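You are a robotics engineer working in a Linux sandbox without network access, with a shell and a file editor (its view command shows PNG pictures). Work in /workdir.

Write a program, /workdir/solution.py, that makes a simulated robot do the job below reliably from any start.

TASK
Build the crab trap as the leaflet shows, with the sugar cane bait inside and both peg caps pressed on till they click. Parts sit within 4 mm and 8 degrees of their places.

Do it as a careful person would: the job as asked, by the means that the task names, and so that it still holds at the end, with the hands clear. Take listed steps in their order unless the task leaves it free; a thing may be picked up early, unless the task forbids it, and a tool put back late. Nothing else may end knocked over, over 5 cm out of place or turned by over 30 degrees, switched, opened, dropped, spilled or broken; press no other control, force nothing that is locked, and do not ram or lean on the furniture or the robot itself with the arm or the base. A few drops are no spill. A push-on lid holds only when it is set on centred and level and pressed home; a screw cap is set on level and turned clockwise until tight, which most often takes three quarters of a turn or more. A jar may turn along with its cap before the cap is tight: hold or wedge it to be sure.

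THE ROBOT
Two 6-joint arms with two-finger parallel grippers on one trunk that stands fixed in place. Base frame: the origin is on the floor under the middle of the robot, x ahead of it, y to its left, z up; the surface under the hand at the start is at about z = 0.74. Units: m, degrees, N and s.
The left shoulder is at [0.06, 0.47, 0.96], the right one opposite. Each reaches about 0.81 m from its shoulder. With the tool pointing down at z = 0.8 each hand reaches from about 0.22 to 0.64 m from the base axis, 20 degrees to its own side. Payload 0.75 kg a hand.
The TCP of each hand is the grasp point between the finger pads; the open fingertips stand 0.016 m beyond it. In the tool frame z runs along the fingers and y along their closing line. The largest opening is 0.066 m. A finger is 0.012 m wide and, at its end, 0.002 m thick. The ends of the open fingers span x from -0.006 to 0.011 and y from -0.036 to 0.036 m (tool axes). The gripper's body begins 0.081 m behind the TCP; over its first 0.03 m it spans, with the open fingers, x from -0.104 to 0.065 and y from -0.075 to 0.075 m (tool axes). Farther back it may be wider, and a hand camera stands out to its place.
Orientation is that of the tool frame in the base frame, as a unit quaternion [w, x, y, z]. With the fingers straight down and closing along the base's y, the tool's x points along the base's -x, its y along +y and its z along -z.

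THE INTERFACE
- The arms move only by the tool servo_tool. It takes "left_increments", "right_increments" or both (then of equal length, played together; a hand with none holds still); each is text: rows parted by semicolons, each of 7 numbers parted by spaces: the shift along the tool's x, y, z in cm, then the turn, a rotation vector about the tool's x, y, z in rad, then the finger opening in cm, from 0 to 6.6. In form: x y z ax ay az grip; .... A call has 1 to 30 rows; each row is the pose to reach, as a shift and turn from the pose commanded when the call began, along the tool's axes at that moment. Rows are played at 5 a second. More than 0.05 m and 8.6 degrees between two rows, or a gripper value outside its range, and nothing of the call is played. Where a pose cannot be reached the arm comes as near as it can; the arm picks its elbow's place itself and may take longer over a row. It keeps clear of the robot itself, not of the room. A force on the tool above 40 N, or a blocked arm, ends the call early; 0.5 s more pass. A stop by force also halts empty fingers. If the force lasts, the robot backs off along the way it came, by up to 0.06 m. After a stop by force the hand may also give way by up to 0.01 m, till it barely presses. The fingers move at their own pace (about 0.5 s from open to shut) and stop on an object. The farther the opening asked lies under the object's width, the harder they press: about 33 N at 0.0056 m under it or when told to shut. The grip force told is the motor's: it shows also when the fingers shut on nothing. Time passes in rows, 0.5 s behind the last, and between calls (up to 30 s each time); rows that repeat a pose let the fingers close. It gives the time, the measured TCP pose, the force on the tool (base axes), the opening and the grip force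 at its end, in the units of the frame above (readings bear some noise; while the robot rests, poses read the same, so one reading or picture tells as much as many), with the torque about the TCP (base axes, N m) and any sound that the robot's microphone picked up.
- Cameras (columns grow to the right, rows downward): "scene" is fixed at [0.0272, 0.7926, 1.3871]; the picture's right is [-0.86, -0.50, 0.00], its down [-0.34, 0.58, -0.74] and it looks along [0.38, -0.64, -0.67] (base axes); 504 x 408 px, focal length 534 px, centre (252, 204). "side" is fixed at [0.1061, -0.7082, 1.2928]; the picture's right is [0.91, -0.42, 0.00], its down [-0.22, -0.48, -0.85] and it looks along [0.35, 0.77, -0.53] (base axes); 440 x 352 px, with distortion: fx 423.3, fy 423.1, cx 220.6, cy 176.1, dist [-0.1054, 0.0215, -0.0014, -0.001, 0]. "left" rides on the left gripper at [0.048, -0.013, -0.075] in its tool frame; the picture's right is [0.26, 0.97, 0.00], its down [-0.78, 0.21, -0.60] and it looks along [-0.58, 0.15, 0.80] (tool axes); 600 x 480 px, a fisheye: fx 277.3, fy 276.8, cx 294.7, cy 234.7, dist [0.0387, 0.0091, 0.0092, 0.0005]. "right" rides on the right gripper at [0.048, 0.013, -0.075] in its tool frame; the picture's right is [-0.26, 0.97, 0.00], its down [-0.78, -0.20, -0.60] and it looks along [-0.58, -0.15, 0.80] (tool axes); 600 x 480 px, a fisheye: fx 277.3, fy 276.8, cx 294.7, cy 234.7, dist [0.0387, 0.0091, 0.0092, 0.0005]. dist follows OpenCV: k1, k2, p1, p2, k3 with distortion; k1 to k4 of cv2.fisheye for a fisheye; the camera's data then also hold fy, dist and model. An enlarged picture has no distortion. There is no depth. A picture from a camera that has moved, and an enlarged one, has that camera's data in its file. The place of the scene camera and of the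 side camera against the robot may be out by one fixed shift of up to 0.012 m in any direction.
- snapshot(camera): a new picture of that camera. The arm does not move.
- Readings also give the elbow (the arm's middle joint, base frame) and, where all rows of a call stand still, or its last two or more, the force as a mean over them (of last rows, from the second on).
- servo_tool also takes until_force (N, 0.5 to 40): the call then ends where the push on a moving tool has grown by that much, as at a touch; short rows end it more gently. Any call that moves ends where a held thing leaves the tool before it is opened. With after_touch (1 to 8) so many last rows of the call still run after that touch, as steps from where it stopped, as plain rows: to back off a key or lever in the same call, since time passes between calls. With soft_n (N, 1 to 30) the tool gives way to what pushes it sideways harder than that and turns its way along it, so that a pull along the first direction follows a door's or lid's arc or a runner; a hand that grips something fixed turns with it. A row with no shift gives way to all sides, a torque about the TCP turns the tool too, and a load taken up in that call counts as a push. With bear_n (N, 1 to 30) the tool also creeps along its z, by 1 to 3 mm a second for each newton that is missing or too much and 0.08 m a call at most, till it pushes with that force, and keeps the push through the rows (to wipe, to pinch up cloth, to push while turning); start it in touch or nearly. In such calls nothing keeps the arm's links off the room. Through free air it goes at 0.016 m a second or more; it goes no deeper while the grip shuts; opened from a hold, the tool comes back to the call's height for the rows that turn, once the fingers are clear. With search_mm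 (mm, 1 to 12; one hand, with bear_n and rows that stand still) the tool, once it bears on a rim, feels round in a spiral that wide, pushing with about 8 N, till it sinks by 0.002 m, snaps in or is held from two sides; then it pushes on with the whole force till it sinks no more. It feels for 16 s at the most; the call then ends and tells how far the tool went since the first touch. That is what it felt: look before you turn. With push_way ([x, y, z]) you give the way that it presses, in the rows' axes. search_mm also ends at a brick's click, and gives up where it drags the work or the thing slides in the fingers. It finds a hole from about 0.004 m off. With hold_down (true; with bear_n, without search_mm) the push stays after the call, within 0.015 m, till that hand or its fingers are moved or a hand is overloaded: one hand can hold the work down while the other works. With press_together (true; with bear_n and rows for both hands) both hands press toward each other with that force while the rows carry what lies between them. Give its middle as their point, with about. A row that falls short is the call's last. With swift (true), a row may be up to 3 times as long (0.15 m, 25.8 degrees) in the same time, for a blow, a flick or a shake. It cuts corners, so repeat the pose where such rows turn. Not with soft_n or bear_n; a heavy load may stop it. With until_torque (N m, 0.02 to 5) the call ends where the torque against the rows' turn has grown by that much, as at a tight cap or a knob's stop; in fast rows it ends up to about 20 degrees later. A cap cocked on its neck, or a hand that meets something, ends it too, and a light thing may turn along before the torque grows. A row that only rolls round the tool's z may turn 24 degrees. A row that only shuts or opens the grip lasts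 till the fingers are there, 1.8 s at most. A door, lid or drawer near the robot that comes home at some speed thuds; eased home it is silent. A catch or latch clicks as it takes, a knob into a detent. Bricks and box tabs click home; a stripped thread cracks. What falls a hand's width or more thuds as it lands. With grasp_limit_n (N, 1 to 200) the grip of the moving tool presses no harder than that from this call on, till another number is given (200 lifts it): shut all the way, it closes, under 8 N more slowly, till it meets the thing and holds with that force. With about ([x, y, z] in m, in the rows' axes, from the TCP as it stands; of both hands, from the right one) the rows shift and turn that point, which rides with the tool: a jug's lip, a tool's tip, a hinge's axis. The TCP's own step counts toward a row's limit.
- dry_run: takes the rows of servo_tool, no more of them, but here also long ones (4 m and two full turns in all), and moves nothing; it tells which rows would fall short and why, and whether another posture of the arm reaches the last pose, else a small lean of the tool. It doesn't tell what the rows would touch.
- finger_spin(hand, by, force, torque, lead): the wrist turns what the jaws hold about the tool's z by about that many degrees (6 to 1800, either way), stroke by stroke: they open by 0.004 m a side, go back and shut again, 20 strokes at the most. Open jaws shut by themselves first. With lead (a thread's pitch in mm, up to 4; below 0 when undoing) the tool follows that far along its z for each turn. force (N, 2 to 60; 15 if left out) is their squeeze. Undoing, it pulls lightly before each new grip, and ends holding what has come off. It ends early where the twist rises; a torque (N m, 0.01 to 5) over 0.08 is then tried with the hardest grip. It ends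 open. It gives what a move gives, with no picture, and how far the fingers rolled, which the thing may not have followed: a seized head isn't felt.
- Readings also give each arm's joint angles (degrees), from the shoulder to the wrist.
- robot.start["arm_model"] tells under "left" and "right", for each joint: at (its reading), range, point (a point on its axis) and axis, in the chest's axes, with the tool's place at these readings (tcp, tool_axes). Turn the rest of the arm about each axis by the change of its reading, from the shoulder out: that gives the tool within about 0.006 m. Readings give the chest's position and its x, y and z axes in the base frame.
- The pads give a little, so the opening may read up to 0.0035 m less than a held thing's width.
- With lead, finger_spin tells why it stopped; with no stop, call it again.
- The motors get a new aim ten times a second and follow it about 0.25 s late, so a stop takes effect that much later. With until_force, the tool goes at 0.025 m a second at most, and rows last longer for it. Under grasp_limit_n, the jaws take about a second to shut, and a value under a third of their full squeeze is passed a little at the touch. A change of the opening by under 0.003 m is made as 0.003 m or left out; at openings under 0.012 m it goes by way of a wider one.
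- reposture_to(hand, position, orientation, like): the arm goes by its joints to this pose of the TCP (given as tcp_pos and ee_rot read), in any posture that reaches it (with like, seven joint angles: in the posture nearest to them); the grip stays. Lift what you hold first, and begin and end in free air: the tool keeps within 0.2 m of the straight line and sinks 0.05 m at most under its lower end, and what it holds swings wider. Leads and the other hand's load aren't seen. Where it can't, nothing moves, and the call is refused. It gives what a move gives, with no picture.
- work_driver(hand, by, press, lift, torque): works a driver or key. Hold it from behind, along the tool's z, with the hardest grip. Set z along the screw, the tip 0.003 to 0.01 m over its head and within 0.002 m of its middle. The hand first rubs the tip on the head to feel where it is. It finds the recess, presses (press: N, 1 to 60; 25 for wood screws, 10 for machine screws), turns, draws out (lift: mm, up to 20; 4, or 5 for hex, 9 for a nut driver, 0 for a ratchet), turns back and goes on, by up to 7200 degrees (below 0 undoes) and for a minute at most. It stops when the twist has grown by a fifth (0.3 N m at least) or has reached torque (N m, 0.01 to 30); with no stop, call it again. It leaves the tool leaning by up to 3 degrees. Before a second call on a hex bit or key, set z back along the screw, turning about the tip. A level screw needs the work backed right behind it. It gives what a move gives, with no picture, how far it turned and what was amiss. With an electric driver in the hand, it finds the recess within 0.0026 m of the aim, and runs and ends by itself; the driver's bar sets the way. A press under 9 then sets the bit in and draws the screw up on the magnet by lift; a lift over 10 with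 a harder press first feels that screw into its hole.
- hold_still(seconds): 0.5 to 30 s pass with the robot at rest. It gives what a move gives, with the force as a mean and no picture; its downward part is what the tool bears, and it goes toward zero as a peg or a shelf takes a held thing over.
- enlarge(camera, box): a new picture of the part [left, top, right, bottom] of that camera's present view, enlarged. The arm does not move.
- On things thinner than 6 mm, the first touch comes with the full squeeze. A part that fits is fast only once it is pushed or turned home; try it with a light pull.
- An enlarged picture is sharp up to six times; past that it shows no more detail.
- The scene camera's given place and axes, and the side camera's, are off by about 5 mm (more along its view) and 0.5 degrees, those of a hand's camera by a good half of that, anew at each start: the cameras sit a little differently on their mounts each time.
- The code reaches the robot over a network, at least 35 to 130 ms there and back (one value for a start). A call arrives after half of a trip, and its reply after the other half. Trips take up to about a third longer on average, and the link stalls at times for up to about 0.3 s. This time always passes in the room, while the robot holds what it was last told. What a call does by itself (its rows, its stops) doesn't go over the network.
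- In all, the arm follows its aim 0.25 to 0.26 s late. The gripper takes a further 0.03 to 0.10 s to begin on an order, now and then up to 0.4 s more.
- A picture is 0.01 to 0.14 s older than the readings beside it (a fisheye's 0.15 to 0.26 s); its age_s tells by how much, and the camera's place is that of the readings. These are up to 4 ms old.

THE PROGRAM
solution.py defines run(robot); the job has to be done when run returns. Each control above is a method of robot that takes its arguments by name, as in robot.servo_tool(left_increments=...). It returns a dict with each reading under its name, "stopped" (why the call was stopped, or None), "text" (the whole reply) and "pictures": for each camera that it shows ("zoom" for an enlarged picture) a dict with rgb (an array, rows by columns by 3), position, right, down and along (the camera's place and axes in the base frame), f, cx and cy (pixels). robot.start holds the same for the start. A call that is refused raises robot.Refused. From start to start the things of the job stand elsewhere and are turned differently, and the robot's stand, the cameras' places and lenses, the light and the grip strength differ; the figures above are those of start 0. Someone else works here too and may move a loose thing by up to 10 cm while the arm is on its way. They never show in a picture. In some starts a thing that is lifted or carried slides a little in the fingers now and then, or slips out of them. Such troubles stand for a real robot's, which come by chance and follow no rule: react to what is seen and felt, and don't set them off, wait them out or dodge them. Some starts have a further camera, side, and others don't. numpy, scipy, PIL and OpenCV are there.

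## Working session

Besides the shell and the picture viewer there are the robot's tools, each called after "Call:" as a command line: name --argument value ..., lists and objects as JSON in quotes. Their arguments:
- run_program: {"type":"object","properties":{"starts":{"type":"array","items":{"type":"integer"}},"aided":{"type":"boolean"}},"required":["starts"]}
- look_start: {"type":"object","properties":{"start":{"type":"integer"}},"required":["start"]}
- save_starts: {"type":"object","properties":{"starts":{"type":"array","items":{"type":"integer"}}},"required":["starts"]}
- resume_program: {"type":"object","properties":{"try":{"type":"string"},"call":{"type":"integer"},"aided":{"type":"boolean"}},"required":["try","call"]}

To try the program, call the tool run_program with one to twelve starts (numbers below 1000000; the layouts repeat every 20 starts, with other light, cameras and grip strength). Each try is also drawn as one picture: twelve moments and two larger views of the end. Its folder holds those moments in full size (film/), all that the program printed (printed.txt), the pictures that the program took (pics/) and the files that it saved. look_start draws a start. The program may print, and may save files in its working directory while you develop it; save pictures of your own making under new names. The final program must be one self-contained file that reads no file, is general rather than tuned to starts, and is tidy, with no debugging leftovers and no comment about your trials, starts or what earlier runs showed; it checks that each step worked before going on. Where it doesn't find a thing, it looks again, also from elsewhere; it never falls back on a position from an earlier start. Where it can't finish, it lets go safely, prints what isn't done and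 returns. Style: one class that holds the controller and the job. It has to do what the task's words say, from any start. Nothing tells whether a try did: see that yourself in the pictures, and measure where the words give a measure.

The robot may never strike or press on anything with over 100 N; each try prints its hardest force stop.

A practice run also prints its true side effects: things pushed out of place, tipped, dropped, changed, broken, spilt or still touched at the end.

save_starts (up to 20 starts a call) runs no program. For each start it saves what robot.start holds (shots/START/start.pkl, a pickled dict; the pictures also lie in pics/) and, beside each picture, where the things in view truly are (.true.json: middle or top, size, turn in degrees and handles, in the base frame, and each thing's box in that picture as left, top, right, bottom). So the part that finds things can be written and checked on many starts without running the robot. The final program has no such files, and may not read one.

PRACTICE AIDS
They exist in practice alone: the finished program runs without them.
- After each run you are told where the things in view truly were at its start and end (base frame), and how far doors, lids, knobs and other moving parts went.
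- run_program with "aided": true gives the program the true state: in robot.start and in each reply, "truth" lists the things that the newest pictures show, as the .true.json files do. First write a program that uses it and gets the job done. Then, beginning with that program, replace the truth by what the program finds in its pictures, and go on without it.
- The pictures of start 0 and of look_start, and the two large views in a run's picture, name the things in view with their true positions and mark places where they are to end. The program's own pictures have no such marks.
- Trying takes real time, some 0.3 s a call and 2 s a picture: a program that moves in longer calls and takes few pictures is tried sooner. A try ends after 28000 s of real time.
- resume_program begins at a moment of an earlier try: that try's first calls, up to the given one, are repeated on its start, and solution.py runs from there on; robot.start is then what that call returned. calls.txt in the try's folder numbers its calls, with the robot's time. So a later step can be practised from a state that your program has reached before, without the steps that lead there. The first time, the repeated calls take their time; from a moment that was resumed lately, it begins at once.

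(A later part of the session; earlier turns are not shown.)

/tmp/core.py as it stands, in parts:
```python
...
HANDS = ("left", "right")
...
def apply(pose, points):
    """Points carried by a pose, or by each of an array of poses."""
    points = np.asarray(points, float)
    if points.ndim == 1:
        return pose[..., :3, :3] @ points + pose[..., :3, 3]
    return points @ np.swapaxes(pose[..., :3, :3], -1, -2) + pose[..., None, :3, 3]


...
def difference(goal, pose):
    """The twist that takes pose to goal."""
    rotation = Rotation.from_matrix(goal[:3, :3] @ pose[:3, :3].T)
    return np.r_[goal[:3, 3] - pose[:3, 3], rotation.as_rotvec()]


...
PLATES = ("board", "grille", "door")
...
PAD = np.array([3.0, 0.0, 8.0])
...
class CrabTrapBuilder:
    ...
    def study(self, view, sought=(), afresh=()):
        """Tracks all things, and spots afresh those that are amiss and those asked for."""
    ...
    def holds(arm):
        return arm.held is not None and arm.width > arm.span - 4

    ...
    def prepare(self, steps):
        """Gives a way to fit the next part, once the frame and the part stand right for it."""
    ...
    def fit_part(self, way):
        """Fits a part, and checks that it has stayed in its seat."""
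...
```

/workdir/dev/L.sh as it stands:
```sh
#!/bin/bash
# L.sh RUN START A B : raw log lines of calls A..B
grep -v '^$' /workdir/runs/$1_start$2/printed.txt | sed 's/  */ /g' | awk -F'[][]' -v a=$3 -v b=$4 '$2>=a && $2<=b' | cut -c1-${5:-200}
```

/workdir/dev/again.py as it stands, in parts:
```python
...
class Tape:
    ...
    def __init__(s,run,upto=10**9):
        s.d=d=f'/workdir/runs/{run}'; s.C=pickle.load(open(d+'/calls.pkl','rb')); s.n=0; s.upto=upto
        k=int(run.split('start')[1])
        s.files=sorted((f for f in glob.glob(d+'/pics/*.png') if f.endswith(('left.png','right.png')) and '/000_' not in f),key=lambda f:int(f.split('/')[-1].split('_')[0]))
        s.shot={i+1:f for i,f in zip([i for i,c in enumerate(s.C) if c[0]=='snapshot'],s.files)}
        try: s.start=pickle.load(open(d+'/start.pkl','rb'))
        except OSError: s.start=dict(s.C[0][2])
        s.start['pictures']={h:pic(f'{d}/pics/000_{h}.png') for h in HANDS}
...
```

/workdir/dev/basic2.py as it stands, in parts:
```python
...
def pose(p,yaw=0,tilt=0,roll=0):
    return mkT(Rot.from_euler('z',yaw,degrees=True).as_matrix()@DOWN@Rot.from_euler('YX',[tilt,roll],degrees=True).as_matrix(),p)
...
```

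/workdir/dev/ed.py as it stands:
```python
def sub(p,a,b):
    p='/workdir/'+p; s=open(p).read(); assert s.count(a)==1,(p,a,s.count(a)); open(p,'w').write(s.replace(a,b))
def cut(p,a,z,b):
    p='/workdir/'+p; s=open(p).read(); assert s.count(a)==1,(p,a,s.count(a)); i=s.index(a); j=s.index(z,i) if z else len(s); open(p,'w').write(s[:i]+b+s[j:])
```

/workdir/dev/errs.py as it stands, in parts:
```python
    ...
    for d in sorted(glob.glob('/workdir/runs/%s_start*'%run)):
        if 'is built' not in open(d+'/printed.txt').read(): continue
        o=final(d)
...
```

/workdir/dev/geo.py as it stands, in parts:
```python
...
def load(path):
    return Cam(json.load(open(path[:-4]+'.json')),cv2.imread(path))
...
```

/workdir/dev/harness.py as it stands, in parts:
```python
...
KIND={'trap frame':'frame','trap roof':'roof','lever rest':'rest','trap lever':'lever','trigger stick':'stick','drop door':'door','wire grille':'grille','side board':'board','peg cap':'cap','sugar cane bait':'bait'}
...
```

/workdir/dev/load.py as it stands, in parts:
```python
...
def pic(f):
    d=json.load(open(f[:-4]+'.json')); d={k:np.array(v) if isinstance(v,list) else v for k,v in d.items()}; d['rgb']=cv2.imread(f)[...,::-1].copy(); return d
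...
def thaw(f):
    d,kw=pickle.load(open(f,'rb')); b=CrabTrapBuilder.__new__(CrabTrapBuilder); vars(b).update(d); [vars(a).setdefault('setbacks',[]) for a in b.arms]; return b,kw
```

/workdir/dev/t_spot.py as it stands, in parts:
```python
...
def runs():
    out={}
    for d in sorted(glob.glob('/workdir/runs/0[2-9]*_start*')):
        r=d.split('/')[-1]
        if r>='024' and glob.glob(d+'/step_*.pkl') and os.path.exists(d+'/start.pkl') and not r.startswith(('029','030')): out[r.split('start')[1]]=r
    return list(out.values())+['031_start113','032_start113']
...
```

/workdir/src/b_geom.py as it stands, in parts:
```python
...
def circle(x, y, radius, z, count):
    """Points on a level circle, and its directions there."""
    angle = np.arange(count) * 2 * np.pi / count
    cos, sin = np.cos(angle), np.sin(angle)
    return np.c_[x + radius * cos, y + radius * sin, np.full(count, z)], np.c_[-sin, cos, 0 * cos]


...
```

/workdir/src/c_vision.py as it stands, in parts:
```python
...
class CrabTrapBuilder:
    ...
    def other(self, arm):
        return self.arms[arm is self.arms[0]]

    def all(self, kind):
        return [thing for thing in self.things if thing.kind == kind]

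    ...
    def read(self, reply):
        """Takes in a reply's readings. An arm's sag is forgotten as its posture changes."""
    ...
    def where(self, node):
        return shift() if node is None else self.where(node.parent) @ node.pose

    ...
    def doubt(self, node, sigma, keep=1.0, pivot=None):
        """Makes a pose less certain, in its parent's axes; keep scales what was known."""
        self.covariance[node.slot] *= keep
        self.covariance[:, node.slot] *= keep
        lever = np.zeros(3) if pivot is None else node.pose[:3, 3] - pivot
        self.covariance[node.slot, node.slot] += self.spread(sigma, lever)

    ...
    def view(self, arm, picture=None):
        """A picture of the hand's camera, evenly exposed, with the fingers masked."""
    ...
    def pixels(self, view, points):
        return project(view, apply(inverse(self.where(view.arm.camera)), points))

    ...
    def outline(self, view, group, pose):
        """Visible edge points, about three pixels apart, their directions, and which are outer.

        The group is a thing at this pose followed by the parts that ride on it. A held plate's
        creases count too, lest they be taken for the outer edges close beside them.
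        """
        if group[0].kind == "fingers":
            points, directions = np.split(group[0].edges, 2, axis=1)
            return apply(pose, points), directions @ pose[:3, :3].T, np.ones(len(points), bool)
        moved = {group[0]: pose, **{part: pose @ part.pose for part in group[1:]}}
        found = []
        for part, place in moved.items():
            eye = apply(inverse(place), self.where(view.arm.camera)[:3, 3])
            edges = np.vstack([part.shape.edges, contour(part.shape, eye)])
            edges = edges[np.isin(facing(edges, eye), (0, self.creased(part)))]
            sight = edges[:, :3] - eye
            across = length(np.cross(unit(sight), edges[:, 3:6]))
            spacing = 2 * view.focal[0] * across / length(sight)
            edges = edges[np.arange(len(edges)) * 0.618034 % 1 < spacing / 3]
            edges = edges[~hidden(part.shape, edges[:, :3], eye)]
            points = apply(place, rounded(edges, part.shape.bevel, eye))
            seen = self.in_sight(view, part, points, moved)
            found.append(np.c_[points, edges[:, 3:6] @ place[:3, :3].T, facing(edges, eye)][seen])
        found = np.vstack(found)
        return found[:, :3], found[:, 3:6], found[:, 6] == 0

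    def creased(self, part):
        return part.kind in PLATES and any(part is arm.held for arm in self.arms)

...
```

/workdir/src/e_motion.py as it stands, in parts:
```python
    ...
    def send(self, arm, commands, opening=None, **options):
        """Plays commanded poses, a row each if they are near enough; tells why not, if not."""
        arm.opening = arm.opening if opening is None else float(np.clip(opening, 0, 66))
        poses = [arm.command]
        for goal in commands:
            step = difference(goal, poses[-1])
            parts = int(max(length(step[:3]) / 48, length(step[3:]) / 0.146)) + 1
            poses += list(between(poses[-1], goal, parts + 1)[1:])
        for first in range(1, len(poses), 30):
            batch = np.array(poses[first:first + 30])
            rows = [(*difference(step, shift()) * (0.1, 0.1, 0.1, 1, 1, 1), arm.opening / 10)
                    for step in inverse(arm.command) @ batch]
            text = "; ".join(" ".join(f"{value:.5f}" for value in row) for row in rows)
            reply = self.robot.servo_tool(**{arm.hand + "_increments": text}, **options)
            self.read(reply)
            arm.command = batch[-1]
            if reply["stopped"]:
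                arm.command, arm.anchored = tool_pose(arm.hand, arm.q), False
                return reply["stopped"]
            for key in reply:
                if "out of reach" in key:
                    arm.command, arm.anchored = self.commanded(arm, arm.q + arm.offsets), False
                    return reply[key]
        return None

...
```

```bash
cd /workdir/dev; cat > t_crease.py <<'EOF'
"""Open-loop replay of each carry with several vision variants; errors of the held part against the truth."""
from again import *
import copy,re
VAR=sys.argv[1].split(','); KINDS=sys.argv[2].split(','); pat=sys.argv[3]; part=int(sys.argv[4])
class Stop(Exception): pass
class B(CrabTrapBuilder):
    mode='none'
    def creased(s,p):
        held=any(p is a.held for a in s.arms)
        return {'none':False,'plates':held and p.kind in PLATES,'held':held,'always':p.kind in PLATES or held}[s.mode]
    def take(s,way):
        super().take(way)
        if way.base is not None: s.way=way; raise Stop()
out=[]
runs=sorted(glob.glob('/workdir/runs/'+pat))
for run in runs[part::2]:
    name=run.split('/')[-1]; T=Tape(name); txt=open(run+'/printed.txt').read()
    for f in sorted(glob.glob(run+'/step_*.pkl')):
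        b0,kw=thaw(f); n=int(f[-8:-4])
        if kw['steps'][0] not in KINDS or n>900: continue
        b=B.__new__(B); vars(b).update(vars(b0)); b.robot=T; T.n=n
        try: b.fit_part(b.prepare(kw['steps']))
        except Stop: pass
        except (End,Trouble) as e: print(name,n,'skip',e); continue
        n0=T.n; b.robot=None
        for mode in VAR:
            c=copy.deepcopy(b); c.mode=mode; way=c.way; k=n0; touched=False; errs=[]; fresh=True
            while k<len(T.C) and len(errs)<24:
                nm,a,r=T.C[k]; k+=1
                if nm!='snapshot':
                    c.read(r); fresh=True
                    if not c.holds(way.arm) or way.arm.width>way.arm.span+6: break
                    touched|=a.get(way.arm.hand+'_increments','; ').count(';')==0
                    continue
                frame=way.base; hosts=[h for g in way.gates for h in c.all(g.host)]
                if fresh:
                    sh=1.0 if touched else .2
                    c.doubt(way.thing,sh*np.array((0.3,0.05,0.3,0.1,2,0.1)),pivot=PAD); c.doubt(frame,sh*np.array((1,1,0,0,0,.5)))
                    for h in hosts: c.doubt(h,sh*np.full(6,.3))
                fresh=False
                arm=c.arms[HANDS.index(a['camera'])]
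                seen=c.study(c.view(arm,pic(T.shot[k])),[way.thing,frame,*hosts])[0]
                if arm is way.arm:
                    def err(t):
                        m=apply(c.where(t),t.shape.middle); L=[np.array(u['centre'])*1000-m for u in r['truth'] if KIND.get(u['name'])==t.kind]
                        return min(L,key=length) if L else np.full(3,np.nan)
                    errs.append(np.r_[frame.pose[:3,:3].T@(err(way.thing)-err(frame)),seen is not True])
            E=np.array(errs).reshape(-1,4); out.append((name,n,way.thing.kind,mode,E))
            print(name,n,way.thing.kind,mode,len(E),'rms',np.sqrt(np.nanmean(E[:,:3]**2,0)),'max',np.nanmax(abs(E[:,:3]),0) if len(E) else '',E[:,3].sum(),flush=True)
pickle.dump(out,open(f'/tmp/crease_{part}.pkl','wb'))
EOF
export OMP_NUM_THREADS=1 OPENBLAS_NUM_THREADS=1; (timeout 3000 python3 t_crease.py none,plates board,grille,door '033_start1[1-5]*' 0 > /tmp/c0.txt 2>&1 &) ; sleep 3; (timeout 3000 python3 t_crease.py none,plates board,grille,door '033_start1[1-5]*' 1 > /tmp/c1.txt 2>&1 &); sleep 420; cat /tmp/c0.txt /tmp/c1.txt
```

```text
033_start113 50 board none 6 rms [0.7  0.61 0.42] max [1.21 0.93 0.93] 0.0
033_start113 50 board plates 6 rms [0.51 0.54 0.54] max [0.87 0.86 1.14] 0.0
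033_start113 116 board none 6 rms [0.25 0.25 0.75] max [0.35 0.45 1.71] 0.0
033_start113 116 board plates 6 rms [0.33 0.2  0.78] max [0.55 0.4  1.71] 0.0
033_start113 165 grille none 6 rms [0.65 1.15 0.48] max [0.83 1.51 0.75] 0.0
033_start113 165 grille plates 6 rms [0.65 0.94 0.49] max [0.83 1.41 0.74] 0.0
033_start113 312 door none 4 rms [0.15 0.33 0.8 ] max [0.22 0.45 1.03] 0.0
033_start113 312 door plates 4 rms [0.14 0.24 0.89] max [0.21 0.33 1.17] 0.0
033_start135 50 board none 11 rms [3.26 1.16 2.34] max [7.44 1.68 5.04] 0.0
033_start135 50 board plates 11 rms [2.02 0.6  1.85] max [4.72 1.04 5.06] 0.0
033_start135 152 board none 8 rms [0.96 0.61 1.47] max [1.59 1.   2.54] 0.0
033_start135 152 board plates 8 rms [0.4  0.39 1.2 ] max [0.72 0.9  2.07] 0.0
033_start135 218 board none 6 rms [0.46 0.6  0.68] max [0.9  0.73 1.37] 0.0
033_start135 218 board plates 6 rms [0.47 0.55 0.87] max [0.91 0.69 1.75] 0.0
033_start135 286 grille none 6 rms [0.51 0.79 0.86] max [1.19 1.02 1.51] 0.0
033_start135 286 grille plates 6 rms [0.47 0.92 0.96] max [1.08 1.18 1.69] 0.0
033_start135 496 door none 5 rms [0.32 4.06 7.67] max [ 0.6   8.87 17.09] 0.0
033_start135 496 door plates 5 rms [0.2  1.08 0.78] max [0.35 1.37 1.11] 0.0
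033_start137 47 board none 8 rms [2.68 0.88 0.83] max [3.08 1.27 1.37] 0.0
033_start137 47 board plates 8 rms [0.28 0.81 0.78] max [0.49 1.23 1.24] 0.0
033_start137 153 board none 5 rms [1.5  0.85 0.97] max [2.61 1.12 1.56] 0.0
033_start137 153 board plates 5 rms [2.17 1.13 1.56] max [2.56 1.62 2.11] 0.0
033_start137 209 grille none 6 rms [0.78 1.3  0.49] max [1.02 1.69 0.77] 0.0
033_start137 209 grille plates 6 rms [0.65 1.23 0.43] max [0.91 1.57 0.67] 0.0
033_start137 362 door none 4 rms [0.39 1.62 1.42] max [0.49 1.88 1.88] 0.0
033_start137 362 door plates 4 rms [0.37 1.82 1.48] max [0.48 2.06 1.99] 0.0
033_start139 58 board none 6 rms [1.3  0.3  0.88] max [1.62 0.49 1.32] 0.0
033_start139 58 board plates 6 rms [1.34 0.38 1.09] max [1.76 0.52 1.62] 0.0
033_start139 145 board none 6 rms [0.58 0.8  1.53] max [1.1  1.11 2.91] 0.0
033_start139 145 board plates 6 rms [0.67 0.91 1.84] max [1.34 1.18 3.23] 0.0
033_start139 195 grille none 6 rms [0.81 0.4  0.72] max [1.35 0.62 1.16] 0.0
033_start139 195 grille plates 6 rms [0.64 0.44 0.57] max [1.17 0.65 0.98] 0.0
033_start139 346 door none 4 rms [0.47 0.42 1.12] max [0.78 0.72 1.78] 0.0
033_start139 346 door plates 4 rms [0.45 0.26 1.24] max [0.75 0.39 2.02] 0.0
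033_start143 51 board none 6 rms [1.03 0.45 0.88] max [1.34 0.62 1.22] 0.0
033_start143 51 board plates 6 rms [1.06 0.39 1.09] max [1.43 0.51 1.57] 0.0
033_start143 128 board none 6 rms [0.88 0.2  0.83] max [1.55 0.44 1.16] 0.0
033_start143 128 board plates 6 rms [0.8  0.28 0.94] max [1.22 0.54 1.47] 0.0
033_start143 176 grille none 6 rms [0.72 0.47 0.17] max [1.09 0.66 0.35] 0.0
033_start143 176 grille plates 6 rms [0.58 0.35 0.4 ] max [0.92 0.56 0.66] 0.0
033_start126 57 board none 6 rms [0.92 1.01 1.63] max [1.28 1.5  2.57] 0.0
033_start126 57 board plates 6 rms [0.58 0.4  2.83] max [1.23 0.69 6.8 ] 0.0
033_start126 150 board none 24 rms [4.31 1.   2.27] max [6.75 2.35 3.85] 0.0
033_start126 150 board plates 24 rms [0.5  1.21 1.02] max [0.94 1.72 2.15] 0.0
033_start126 326 board none 6 rms [0.46 0.34 0.52] max [0.74 0.46 1.05] 0.0
033_start126 326 board plates 6 rms [0.45 0.32 1.15] max [0.73 0.42 2.21] 0.0
033_start126 378 grille none 5 rms [0.06 0.39 1.08] max [0.12 0.62 2.16] 0.0
033_start126 378 grille plates 5 rms [0.08 0.31 1.18] max [0.14 0.5  2.33] 0.0
033_start126 549 door none 4 rms [0.39 0.59 0.64] max [0.57 0.96 0.84] 0.0
033_start126 549 door plates 4 rms [0.39 0.53 0.8 ] max [0.59 0.74 0.95] 0.0
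033_start136 43 board none 6 rms [0.3  0.22 0.69] max [0.58 0.36 1.47] 0.0
033_start136 43 board plates 6 rms [0.92 0.54 1.32] max [1.32 0.9  2.32] 0.0
033_start136 107 board none 6 rms [0.75 0.41 0.35] max [1.06 0.53 0.55] 0.0
033_start136 107 board plates 6 rms [0.97 0.5  0.19] max [1.26 0.74 0.27] 0.0
033_start136 153 grille none 6 rms [0.51 0.91 0.73] max [0.72 1.36 1.37] 0.0
033_start136 153 grille plates 6 rms [0.4  1.04 0.79] max [0.67 1.25 1.37] 0.0
033_start136 305 door none 5 rms [0.12 1.43 1.33] max [0.17 2.02 1.77] 0.0
033_start136 305 door plates 5 rms [0.12 1.26 1.46] max [0.16 1.84 1.9 ] 0.0
033_start138 46 board none 6 rms [0.78 0.7  1.01] max [1.02 1.33 1.46] 0.0
033_start138 46 board plates 6 rms [0.31 0.56 2.35] max [0.49 1.02 4.92] 0.0
033_start138 146 board none 6 rms [0.54 0.83 0.5 ] max [0.91 1.35 1.01] 0.0
033_start138 146 board plates 6 rms [0.57 1.12 0.48] max [0.93 1.58 0.78] 0.0
033_start138 196 grille none 6 rms [0.48 0.58 0.44] max [0.88 0.99 0.7 ] 0.0
033_start138 196 grille plates 6 rms [0.47 0.5  0.4 ] max [0.85 0.98 0.77] 0.0
033_start138 361 door none 4 rms [0.33 0.41 0.55] max [0.5  0.68 0.78] 0.0
033_start138 361 door plates 4 rms [0.35 0.54 0.62] max [0.54 1.01 0.87] 0.0
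033_start144 47 board none 6 rms [0.43 0.48 0.97] max [0.9  0.69 1.29] 0.0
033_start144 47 board plates 6 rms [0.4  0.52 1.13] max [0.88 0.77 1.6 ] 0.0
033_start144 122 board none 9 rms [0.67 0.39 1.61] max [0.99 0.77 3.22] 0.0
033_start144 122 board plates 9 rms [0.7  0.54 1.98] max [0.97 0.83 3.95] 0.0
033_start144 191 grille none 6 rms [0.53 0.69 0.51] max [0.78 1.06 0.81] 0.0
033_start144 191 grille plates 6 rms [0.41 0.68 0.4 ] max [0.63 1.06 0.51] 0.0
033_start144 342 door none 4 rms [0.33 0.91 1.36] max [0.54 1.57 1.77] 0.0
033_start144 342 door plates 4 rms [0.35 0.8  1.56] max [0.6  1.55 1.88] 0.0
033_start152 47 board none 6 rms [1.15 0.49 0.78] max [1.72 0.76 1.17] 0.0
033_start152 47 board plates 6 rms [1.08 0.44 0.79] max [1.56 0.77 1.28] 0.0
033_start152 115 board none 6 rms [1.34 0.36 0.92] max [2.03 0.71 1.49] 0.0
033_start152 115 board plates 6 rms [0.71 0.47 1.23] max [1.05 0.78 1.71] 0.0
033_start152 167 grille none 6 rms [0.24 0.53 0.95] max [0.32 0.84 1.32] 0.0
033_start152 167 grille plates 6 rms [0.25 0.49 0.84] max [0.32 0.78 1.08] 0.0
033_start152 356 door none 4 rms [0.31 1.12 0.81] max [0.47 1.5  0.94] 0.0
033_start152 356 door plates 4 rms [0.33 0.74 0.89] max [0.54 0.99 1.04] 0.0
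```

```bash
cd /workdir/dev; sleep 30; tail -n 12 /tmp/c0.txt; python3 - <<'EOF'
import pickle,numpy as np
np.set_printoptions(suppress=True,precision=1,linewidth=200)
import os
R=[r for p in (0,1) if os.path.exists(f'/tmp/crease_{p}.pkl') for r in pickle.load(open(f'/tmp/crease_{p}.pkl','rb'))]
for r in R:
    if (r[0][-3:],r[1]) in(('126',57),('138',46),('135',50),('144',122),('139',145),('136',43),('137',153)): print(r[:4]); print(r[4][:,[0,2]].T)
EOF
```

```text
033_start139 145 board none 6 rms [0.58 0.8  1.53] max [1.1  1.11 2.91] 0.0
033_start139 145 board plates 6 rms [0.67 0.91 1.84] max [1.34 1.18 3.23] 0.0
033_start139 195 grille none 6 rms [0.81 0.4  0.72] max [1.35 0.62 1.16] 0.0
033_start139 195 grille plates 6 rms [0.64 0.44 0.57] max [1.17 0.65 0.98] 0.0
033_start139 346 door none 4 rms [0.47 0.42 1.12] max [0.78 0.72 1.78] 0.0
033_start139 346 door plates 4 rms [0.45 0.26 1.24] max [0.75 0.39 2.02] 0.0
033_start143 51 board none 6 rms [1.03 0.45 0.88] max [1.34 0.62 1.22] 0.0
033_start143 51 board plates 6 rms [1.06 0.39 1.09] max [1.43 0.51 1.57] 0.0
033_start143 128 board none 6 rms [0.88 0.2  0.83] max [1.55 0.44 1.16] 0.0
033_start143 128 board plates 6 rms [0.8  0.28 0.94] max [1.22 0.54 1.47] 0.0
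033_start143 176 grille none 6 rms [0.72 0.47 0.17] max [1.09 0.66 0.35] 0.0
033_start143 176 grille plates 6 rms [0.58 0.35 0.4 ] max [0.92 0.56 0.66] 0.0
('033_start126', 57, 'board', 'none')
[[-0.8 -1.3 -1.3 -0.9 -0.6 -0.1]
 [ 0.4 -0.4 -2.4 -2.6  1.8 -0.6]]
('033_start126', 57, 'board', 'plates')
[[ 0.6  0.1 -0.3  0.1  0.   1.2]
 [-0.3 -0.6 -0.9 -0.8  0.5  6.8]]
('033_start136', 43, 'board', 'none')
[[ 0.1  0.1 -0.1  0.6  0.   0.4]
 [-0.3 -0.1 -1.5 -0.6  0.1 -0.5]]
('033_start136', 43, 'board', 'plates')
[[ 0.8  0.9  0.7  1.3  0.8  0.9]
 [-1.1 -1.1 -2.3 -1.2 -0.4 -1.1]]
('033_start138', 46, 'board', 'none')
[[-0.8 -0.6 -0.8 -1.  -0.5 -0.9]
 [ 0.4  1.   1.5  1.4 -0.9 -0.1]]
('033_start138', 46, 'board', 'plates')
[[-0.4 -0.1 -0.2 -0.1 -0.2 -0.5]
 [-1.1 -0.7 -0.5 -0.9  4.9  2.5]]
('033_start144', 122, 'board', 'none')
[[ 0.6  0.8  0.2  0.9  0.4  1.   0.5  0.2  1. ]
 [-0.8 -0.7 -3.2 -0.3 -0.8 -0.3 -2.8 -1.6 -0.8]]
('033_start144', 122, 'board', 'plates')
[[ 0.8  0.8  0.2  0.9  0.5  1.   0.4  0.2  1. ]
 [-1.4 -1.3 -4.  -0.8 -1.4 -0.8 -3.  -1.6 -0.9]]
```

```bash
cd /workdir/dev; cat > /tmp/t2.py <<'EOF'
import sys; sys.path.insert(0,'/workdir/dev')
src=open('/workdir/dev/t_crease.py').read()
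sys.argv=['x','plates','board',sys.argv[1],'0',sys.argv[2]]
src=src.replace("or n>900","or n!=int(sys.argv[5])").replace("pickle.dump(out","pickle.dumps(out#").replace("pickle.dumps(out#,open(f'/tmp/crease_{part}.pkl','wb'))","cv2.imwrite('/tmp/m.png',np.vstack([np.hstack(IM[i:i+2]) for i in (-4,)]+[np.hstack(IM[-2:])]))")
src=src.replace("    mode='none'","""    mode='none'
    def note(s,tag,*a):
        if s.mode=='none': return
        if tag in('fit','wider') and a[1][0].kind=='board' and a[2] and s.creased(a[1][0]): print('   ',tag,a[0].arm.hand,a[2].count,'%.2f %.0f'%(a[2].edges,a[2].surprise),difference(a[2].pose,s.where(a[1][0]))*[1,1,1,57,57,57])
        if tag=='look':
            v=a[0]; t=s.way.thing; z=3; im=cv2.resize(np.clip(v.image*1.2,0,255).astype(np.uint8)[...,::-1],None,fx=z,fy=z,interpolation=cv2.INTER_CUBIC)
            P,_,o=s.outline(v,[t],s.where(t))
            for u,k in zip(s.pixels(v,P),o): cv2.circle(im,tuple((((u+.5)*z-.5)*16).astype(int)),22,(0,200,0) if k else (255,0,0),-1,cv2.LINE_AA,4)
            IM.append(im[:260*z,150*z:450*z])""").replace("out=[]\n","out=[];IM=[]\n")
exec(src)
EOF
python3 /tmp/t2.py 033_start126 57
```

```text
    fit left 145 0.70 2 [-0.22  0.87  1.21  0.07  0.25 -0.2 ]
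    fit right 107 0.70 8 [ 0.   -0.68 -0.57  0.11 -0.03  0.2 ]
    fit left 150 0.72 7 [-0.2   0.44  0.66 -0.09  0.16  0.05]
    fit right 107 0.70 9 [-0.06 -0.2  -0.62  0.02  0.14  0.18]
    fit left 142 0.70 4 [ 0.09 -2.35 -3.12 -2.83 -0.02 -0.1 ]
    fit right 108 0.70 7 [-0.12 -0.25 -0.45 -0.03  0.19  0.17]
    fit left 128 0.73 1 [-0.08 -0.01  0.14 -0.14  0.11  0.02]
    fit right 102 0.61 6 [-0.09 -0.28 -0.38  0.04  0.09  0.16]
    wider right 105 0.65 5 [-0.13  0.25 -2.03  0.68  0.31  0.22]
    fit left 122 0.77 8 [ 0.57  1.36 -0.31  0.26 -0.07 -0.19]
    fit right 101 0.64 5 [ 0.14 -0.56 -0.37 -0.    0.02 -0.02]
    wider right 106 0.66 6 [ 0.16  0.26 -2.27  1.16  0.26  0.07]
    fit left 82 0.61 1 [ 0.41 -0.36 -0.68 -0.33 -0.15 -0.06]
    wider left 68 0.67 1 [ 0.7  -0.41 -1.04 -0.34 -0.25 -0.13]
    fit right 67 0.58 5 [-0.25  0.18 -0.18  0.16 -0.01  0.24]
    wider right 58 0.76 6 [ 0.23  0.76 -6.54 -0.15  0.34 -0.29]
033_start126 57 board plates 6 rms [0.58 0.4  2.83] max [1.23 0.69 6.8 ] 0.0
```

View /tmp/m.png

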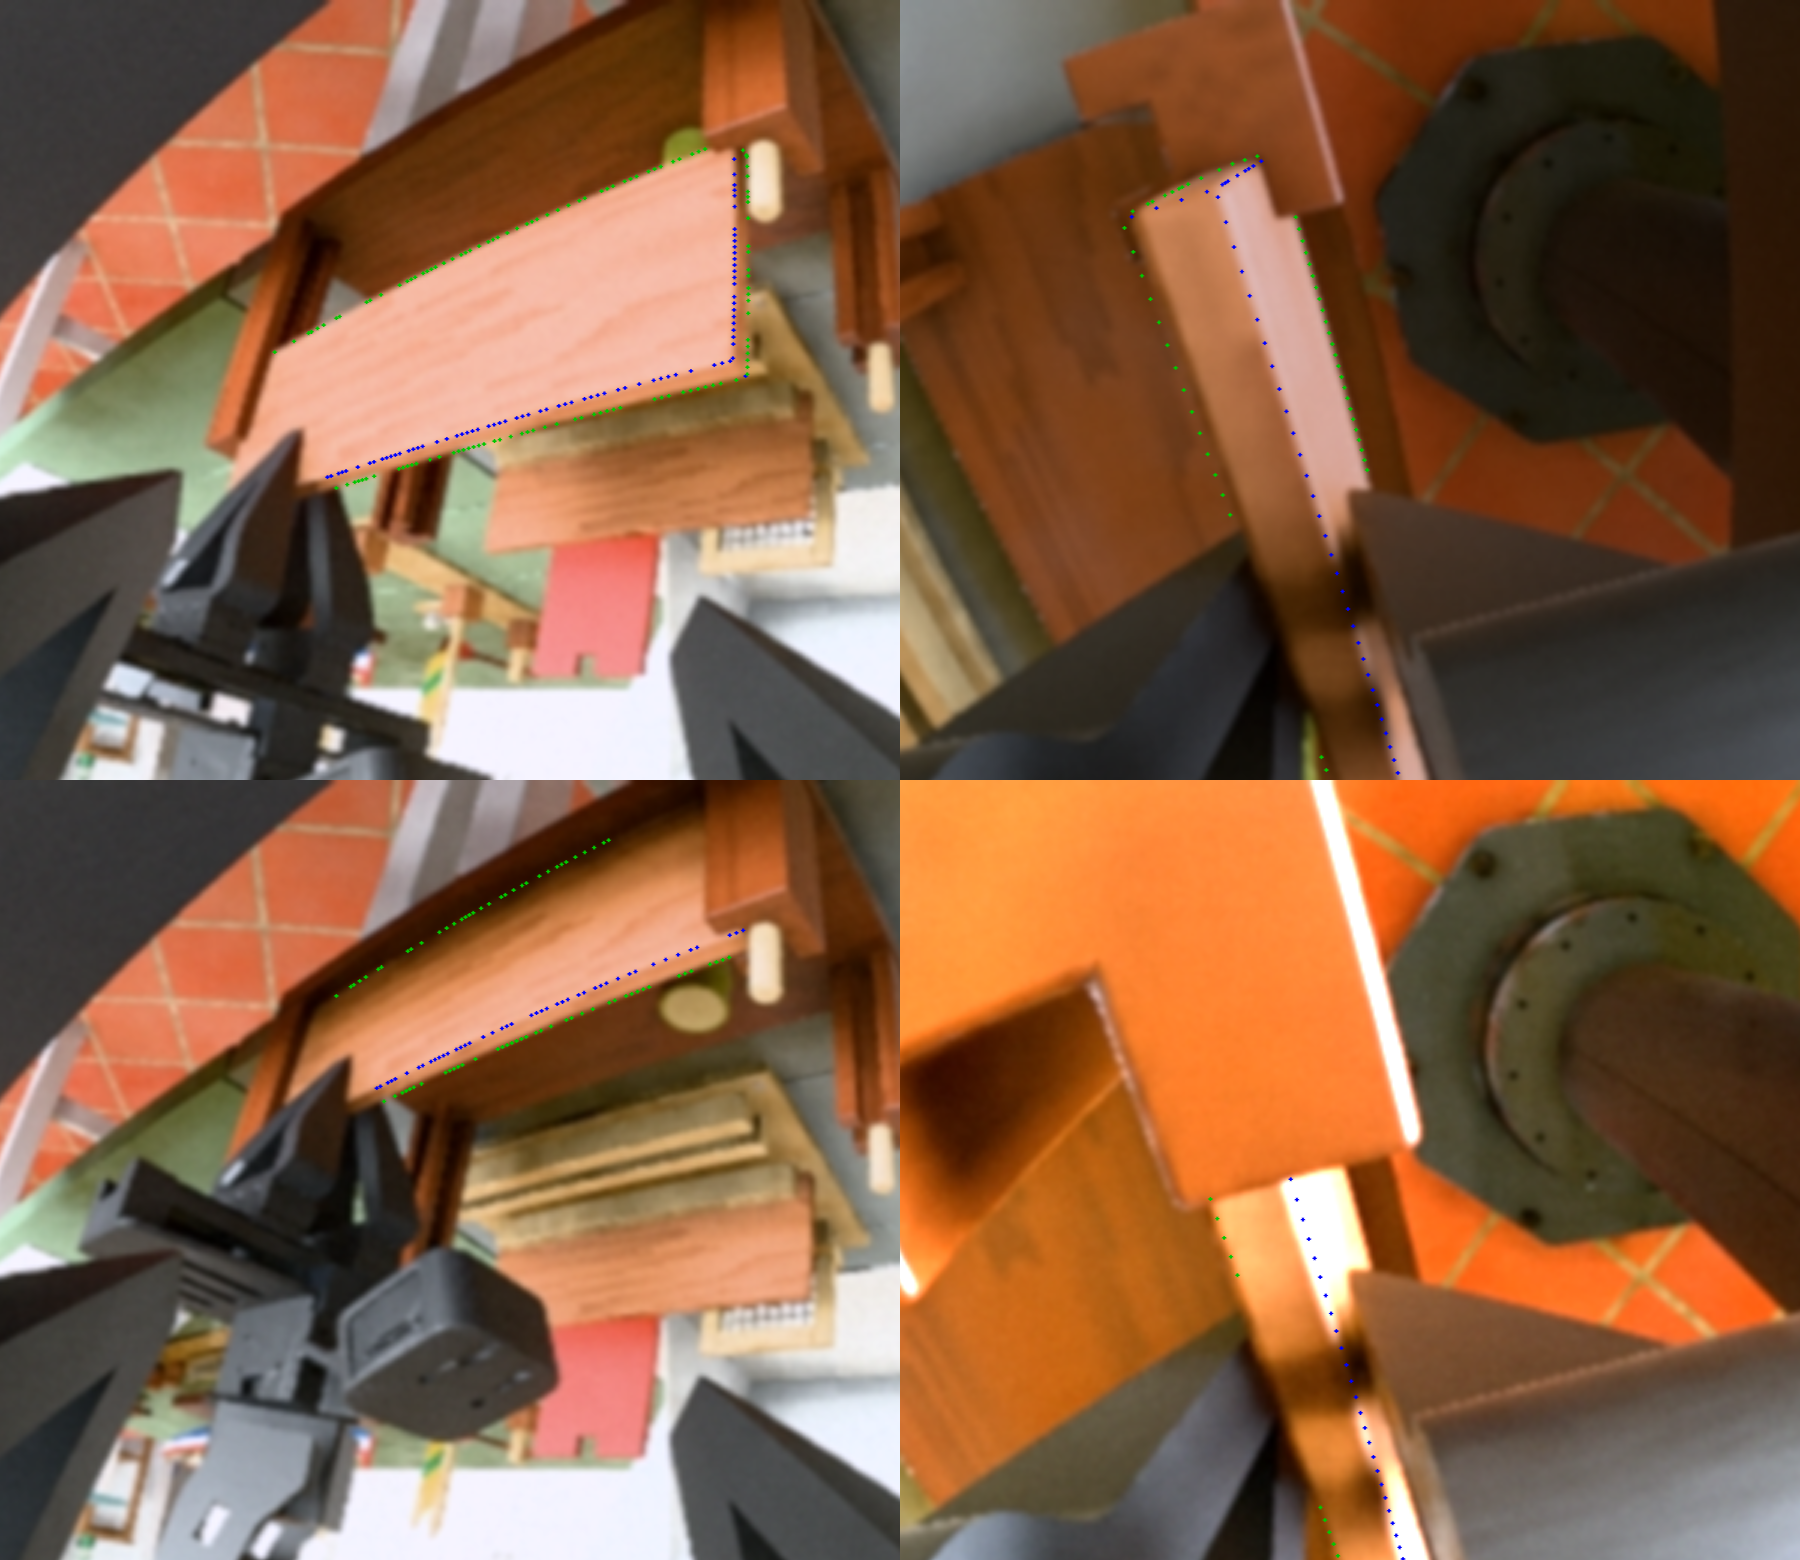

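```bash
cd /workdir; python3 - <<'EOF'
import sys; sys.path.insert(0,'/workdir/dev')
from ed import sub
sub('src/c_vision.py','self.creased(part)','self.creased(view, part)')
sub('src/c_vision.py','''    def creased(self, part):
        return part.kind in PLATES and any(part is arm.held for arm in self.arms)''','''    def creased(self, view, part):
        return part.kind in PLATES and part is self.other(view.arm).held''')
sub('dev/t_crease.py','''    def creased(s,p):
        held=any(p is a.held for a in s.arms)
        return {'none':False,'plates':held and p.kind in PLATES,'held':held,'always':p.kind in PLATES or held}[s.mode]''','''    def creased(s,v,p):
        held=p is s.other(v.arm).held
        return {'none':False,'helper':held,'far':p.kind in PLATES and p is not v.arm.held}[s.mode]''')
EOF
cd dev; cp /tmp/crease_0.pkl /tmp/creaseA_0.pkl; cp /tmp/crease_1.pkl /tmp/creaseA_1.pkl; ls -la /tmp/crease*; pkill -f t_crease; export OMP_NUM_THREADS=1 OPENBLAS_NUM_THREADS=1; (timeout 3000 python3 t_crease.py none,helper board,door,roof,lever,rest,stick '033_start1[1-5]*' 0 > /tmp/c0.txt 2>&1 &) ; sleep 3; (timeout 3000 python3 t_crease.py none,helper board,door,roof,lever,rest,stick '033_start1[1-5]*' 1 > /tmp/c1.txt 2>&1 &); sleep 560; wc -l /tmp/c0.txt /tmp/c1.txt
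```

```text
-rw-r--r-- 1 agent agent 10961 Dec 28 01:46 /tmp/creaseA_1.pkl
-rw-r--r-- 1 agent agent 10961 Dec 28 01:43 /tmp/crease_1.pkl
  63 /tmp/c0.txt
  61 /tmp/c1.txt
 124 totalcp: cannot stat '/tmp/crease_0.pkl': No such file or directory
```

```bash
cd /workdir; bash dev/L.sh 033 135 76 130 150 | grep -v "rub " | cut -c1-150 | tail -n 22
```

```text
[87] LOOK r trap 279 0.74/1.0/1 frame 279 0.74/1.0/1 board 60 0.79/0.2/7 | slid [0.4 0.7 0.4] err [-0.3 -1.3 1.2]
[87] off [-1.3 -0.1 139.3 0.5 -0.4 -0.6]
[89] LOOK l trap 405 0.74/0.8/1 frame 377 0.73/0.8/3 board 148 0.73/0.2/4 | slid [0.5 0.6 0.6] err [-1 -1.1 0.9]
[90] LOOK r trap 297 0.75/1.0/0 frame 296 0.75/1.0/1 board 60 0.79/0.2/2 | slid [0.4 0.6 0.5] err [-0.8 -0.7 0.8]
[90] off [-4.1 0 128.7 0.1 0.2 -0.2]
[99] LOOK l trap 350 0.74/0.8/1 frame 321 0.74/0.8/1 board 140 0.78/0.3/9 | slid [0.4 0.9 1.6] err [-1.5 -1.8 1.9]
[100] LOOK r trap 294 0.75/1.0/2 frame 294 0.75/1.0/4 board 65 0.75/0.2/7 | slid [0.3 0.9 1.4] err [-0.9 -1 1.4]
[100] off [-0.3 -0.1 110.1 -0.4 -1 -0.3]
[102] LOOK l trap 317 0.73/0.7/1 frame 307 0.72/0.7/3 board 130 0.71/0.4/13 | slid [0.4 0.9 1.8] err [-0.9 -2 2.7]
[103] LOOK r trap 350 0.77/1.0/2 frame 346 0.77/1.0/5 board 57 0.76/0.3/4 | slid [0.4 0.9 1.9] err [-0.6 -1.4 2.1]
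[103] off [2.2 -0.3 84.4 0 -0.5 -0.1]
[111] LOOK l trap 333 0.73/0.8/1 frame 329 0.72/0.7/0 rack 74 0.41/0.9/0!! board 122 0.77/0.5/13 | slid [0.5 1.1 2.2] err [-1.3 -1.2 3.7]
[112] LOOK r trap 360 0.75/1.0/3 frame 354 0.75/1.0/8 board 53 0.73/0.6/7 | slid [0.4 0.8 2.2] err [-0.8 -1.4 3]
[112] off [2.2 -1.4 70.5 0 -0.2 0.7]
[117] LOOK l trap 298 0.61/0.7/1 (w 298 0.61/1) frame 284 0.63/0.7/1 board 89 0.35/0.8/2!! (w 93 0.75/15) | slid [5.8 -2.4 -18.7] err [-1.6 -1.3 2.3]
[118] LOOK r trap 319 0.70/1.0/2 frame 301 0.70/1.0/5 board 60 0.69/0.7/6 | slid [5.8 -1.8 -18.9] err [-1.1 -1.5 2.3]
[118] off [-16.7 -2.5 38.8 -0.2 21.7 1]
[127] LOOK l trap 259 0.65/0.8/8 (w 259 0.65/1) frame 256 0.65/0.8/6 board 76 0.31/0.7/9!! (w 69 0.79/6) | slid [7.2 0.5 -34.7] err [-3.7 -2.1 4.1]
[128] LOOK r trap 437 0.74/1.0/1 frame 418 0.74/1.0/1 board 86 0.66/0.7/10 (w 86 0.75/6) | slid [6.6 0.3 -35.2] err [-2.3 -1.6 3]
[128] off [-17.6 -2.1 43.4 0.4 18.5 1.1]
[128] TROUBLE the right arm does not reach there
[129] TROUBLE the right arm does not reach there
```

```bash
cd /workdir; for i in $(seq 50); do pgrep -f t_crease >/dev/null || break; sleep 10; done; pgrep -f t_crease; cat > /tmp/sumc.py <<'EOF'
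import pickle,numpy as np,collections
np.set_printoptions(suppress=True,precision=2,linewidth=200)
R=[r for p in (0,1) for r in pickle.load(open(f'/tmp/crease_{p}.pkl','rb'))]
D=collections.defaultdict(list)
for r in R: D[r[2],r[3]].append(r[4][:8])
for k in sorted(D):
    E=np.vstack(D[k]); E=E[~np.isnan(E).any(1)]
    print(k,len(E),'mean',E[:,:3].mean(0),'rms',np.sqrt((E[:,:3]**2).mean(0)),'p95',np.percentile(abs(E[:,:3]),95,axis=0),'max',abs(E[:,:3]).max(0),'unseen',E[:,3].sum())
for r in R:
    if r[3]!='none' and len(r[4]) and np.nanmax(abs(r[4][:,:3]))>2.8: print(r[:4],np.nanmax(abs(r[4][:,:3]),0))
EOF
python3 /tmp/sumc.py; grep skip /tmp/c?.txt
```

```text
('board', 'helper') 161 mean [ 0.23 -0.15 -0.83] rms [0.7  0.56 1.05] p95 [1.37 1.12 1.76] max [2.56 1.36 3.8 ] unseen 0.0
('board', 'none') 161 mean [-0.53 -0.22 -0.2 ] rms [1.58 0.7  1.28] p95 [3.02 1.45 2.79] max [7.44 2.35 5.04] unseen 0.0
('door', 'helper') 46 mean [-0.02  0.37 -0.92] rms [0.37 0.92 1.04] p95 [0.73 1.71 1.84] max [0.92 1.96 2.  ] unseen 0.0
('door', 'none') 46 mean [-0.    0.22 -0.47] rms [0.37 1.6  2.7 ] p95 [0.75 1.84 1.78] max [ 0.9   8.87 17.09] unseen 0.0
('lever', 'helper') 67 mean [-0.18  0.39 -0.21] rms [0.55 0.74 0.47] p95 [0.92 1.36 0.88] max [1.92 1.94 1.52] unseen 0.0
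('lever', 'none') 67 mean [-0.14  0.4  -0.22] rms [0.5  0.74 0.46] p95 [0.88 1.39 0.83] max [1.67 1.78 1.46] unseen 0.0
('rest', 'helper') 50 mean [-0.01  0.22 -0.21] rms [0.49 0.67 0.6 ] p95 [0.92 1.39 1.04] max [1.11 1.62 1.5 ] unseen 0.0
('rest', 'none') 50 mean [ 0.07  0.23 -0.28] rms [0.49 0.67 0.66] p95 [0.94 1.39 1.13] max [1.03 1.61 1.54] unseen 0.0
('roof', 'helper') 56 mean [ 0.66 -0.2  -0.91] rms [1.63 2.16 1.21] p95 [4.61 3.24 1.78] max [ 5.47 10.02  5.46] unseen 0.0
('roof', 'none') 56 mean [ 0.75 -0.21 -0.86] rms [1.59 2.1  1.17] p95 [4.49 3.12 1.67] max [5.22 9.89 5.35] unseen 0.0
('stick', 'helper') 76 mean [ 0.85  0.15 -0.12] rms [1.28 0.7  0.57] p95 [3.01 1.2  1.18] max [4.93 1.41 1.54] unseen 0.0
('stick', 'none') 76 mean [ 0.63  0.1  -0.27] rms [1.01 0.66 0.67] p95 [1.65 1.12 1.27] max [4.15 1.29 1.54] unseen 0.0
('033_start113', 449, 'stick', 'helper') [4.93 1.41 1.25]
('033_start135', 50, 'board', 'helper') [3.74 0.62 6.99]
('033_start137', 503, 'stick', 'helper') [3.71 1.08 1.26]
('033_start139', 145, 'board', 'helper') [1.12 1.14 2.97]
('033_start126', 429, 'roof', 'helper') [ 3.25 10.02  1.48]
('033_start136', 204, 'roof', 'helper') [1.17 1.56 5.46]
('033_start138', 249, 'roof', 'helper') [4.33 8.27 0.88]
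('033_start138', 474, 'stick', 'helper') [3.58 1.   0.69]
('033_start144', 122, 'board', 'helper') [1.03 0.79 3.8 ]
('033_start152', 241, 'roof', 'helper') [5.47 8.8  1.72]
/tmp/c0.txt:033_start135 390 skip the roof stands otherwise than it seemed
```

```bash
cd /workdir; python3 - <<'EOF'
import pickle,numpy as np
np.set_printoptions(suppress=True,precision=1,linewidth=200)
R=[r for p in (0,1) for r in pickle.load(open(f'/tmp/crease_{p}.pkl','rb'))]
for r in R:
    if r[3]=='none' and r[2] in('roof','stick') and np.nanmax(abs(r[4][:,:3]))>2.8: print(r[:4]); print(r[4][:,:3].T)
EOF
bash dev/L.sh 033 126 429 483 170 | grep -v "rub "
```

```text
('033_start148', 752, 'stick', 'none')
[[ 1.4  0.8  1.2  1.3  1.5  0.1  4.1  2.9  2.5]
 [-0.9 -1.2 -1.1 -0.9 -0.   0.1 -0.2  0.2  0.4]
 [-0.2 -0.2 -0.3  0.2  0.  -0.3  1.   0.9  0.8]]
('033_start126', 429, 'roof', 'none')
[[-0.1  0.1  0.3 -0.2  0.1  3.4  0.3 -0.1]
 [ 1.2  0.3  0.   0.8  0.2 -9.9 -0.2  0.1]
 [-0.8 -0.9 -0.4 -0.9 -1.5 -0.4 -0.4 -0.5]]
('033_start136', 204, 'roof', 'none')
[[ 0.3 -0.9  0.8  1.4  0.6]
 [ 1.   1.5  0.2  0.8  0.4]
 [-1.4 -5.3 -1.9 -0.9 -1. ]]
('033_start138', 249, 'roof', 'none')
[[ 0.7  0.7 -0.4  0.6  4.6 -0.3]
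 [ 0.3  0.7  0.5  0.3 -8.1  0.3]
 [-0.4 -0.2 -0.2 -0.5 -0.5 -0.5]]
[429] LOOK r trap 623 0.70/0.6/4 frame 264 0.69/0.6/9 
[429] PLACED grille True [-0.2 0.3 0.5 0 -0.1 0] err [0.4 0.4 0.1] 576s
[429] WAY roof left 2 grip [2 0 29] [0.09 0 -1]
[432] LOOK l <roof 0.98/368 0.98/369> 
[434] LOOK l 
[435] took [1.3 0.1 -0.3 0.1 0 0.2]
[440] LOOK r trap 284 0.68/0.8/4 (w 284 0.68/2) frame 179 0.69/0.7/4 roof 275 0.80/0.6/12 grille 19 0.49/0.8/0!! | slid [0 1.3 -0.1] err [-0.1 1.5 -0.9]
[441] LOOK l trap 11 0.82/1.0/1 frame 12 0.80/1.0/2 roof 285 0.78/0.9/1 | slid [0.5 2 0.2] err [-0.1 1.2 -0.8]
[441] off [-1.4 0.3 43.6 -0.5 0.2 0]
[443] LOOK r trap 264 0.73/0.8/0 frame 194 0.71/0.8/2 roof 254 0.80/0.6/3 | slid [0.5 2 0.1] err [0.1 0.6 -1]
[444] LOOK l trap 43 0.72/1.0/1 frame 39 0.73/1.0/2 roof 286 0.78/0.9/0 | slid [0.5 2 0.1] err [0.1 0.3 -0.9]
[444] off [-1.6 2.2 29.7 -0.1 0.3 0.1]
[452] LOOK r trap 177 0.70/0.9/1 frame 171 0.71/0.9/0 roof 229 0.75/0.7/3 | slid [0.5 2.2 1.7] err [0.3 0.1 -0.4]
[453] LOOK l trap 57 0.70/1.0/0 frame 57 0.70/1.0/0 roof 287 0.78/0.9/2 | slid [0.3 2.1 1.7] err [0.3 0 -0.4]
[453] off [-0.2 -0.6 17.2 -0.2 1.5 0.2]
[456] LOOK r trap 240 0.73/0.8/1 frame 175 0.71/0.8/2 roof 251 0.80/0.6/3 | slid [0.3 2.1 1.6] err [-0.2 1 -0.8]
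[457] LOOK l trap 37 0.64/1.0/0 (w 37 0.71/2) frame 39 0.66/1.0/1 roof 287 0.78/0.9/1 | slid [0.2 2.1 1.6] err [-0.2 0.8 -0.9]
[457] off [-0.5 -2.4 26.7 -0.2 0.5 -0.1]
[467] LOOK r trap 174 0.69/0.9/0 frame 165 0.69/0.9/0 roof 235 0.79/0.7/0 | slid [0.2 2.1 1.4] err [0.1 0.2 -0.6]
[468] LOOK l trap 49 0.57/1.0/0 (w 52 0.70/4) frame 50 0.57/1.0/1 roof 287 0.78/0.9/1 | slid [0.2 2.1 1.4] err [0.1 0.2 -1.5]
[468] off [0.4 0.3 17.3 0.2 -0.2 -0.3]
[470] LOOK r trap 184 0.69/1.0/0 frame 175 0.70/1.0/0 roof 199 0.73/0.7/2 | slid [0.1 2.2 1.5] err [-0.6 0.2 -0.3]
[471] LOOK l trap 86 0.61/1.0/2 (w 85 0.73/5) frame 84 0.72/1.0/1 roof 287 0.77/0.8/1 | slid [0.1 2.2 1.6] err [3.3 -9.9 -0.4]
[471] off [-4 10.7 0.2 0 0.2 -5.5]
[475] LOOK r trap 164 0.70/0.9/24 (w 166 0.70/2) frame 149 0.71/0.9/6 roof 200 0.64/0.7/10 (w 199 0.67/9) | slid [-0.1 2.5 3] err [0.3 -0.4 -0.1]
[476] LOOK l trap 112 0.66/1.0/1 (w 114 0.74/3) frame 112 0.67/1.0/0 roof 343 0.44/0.9/34!! (w 294 0.77/32) | slid [-0.3 2.2 1.5] err [0.3 -0.2 -0.4]
[476] off [0.1 1.2 0.2 0.2 0.2 1.1]
[478] LOOK r trap 168 0.71/0.9/0 frame 165 0.71/0.9/0 roof 197 0.73/0.7/2 | slid [-0.2 2.1 1] err [-0.1 0.2 -0.5]
[479] LOOK l trap 100 0.70/1.0/1 frame 102 0.70/1.0/1 roof 296 0.77/0.9/8 | slid [-0.2 2.2 1.5] err [-0.1 0.1 -0.5]
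[479] off [0.4 -0.2 0.3 0 0.1 0.3]
[483] LOOK r trap 470 0.72/0.8/0 frame 178 0.69/0.8/0 Traceback (most recent call last):
  File "<stdin>", line 5, in <module>
    res = np.fmax.reduce(a, axis=axis, out=out, **kwargs)
ValueError: zero-size array to reduction operation fmax which has no identity
```

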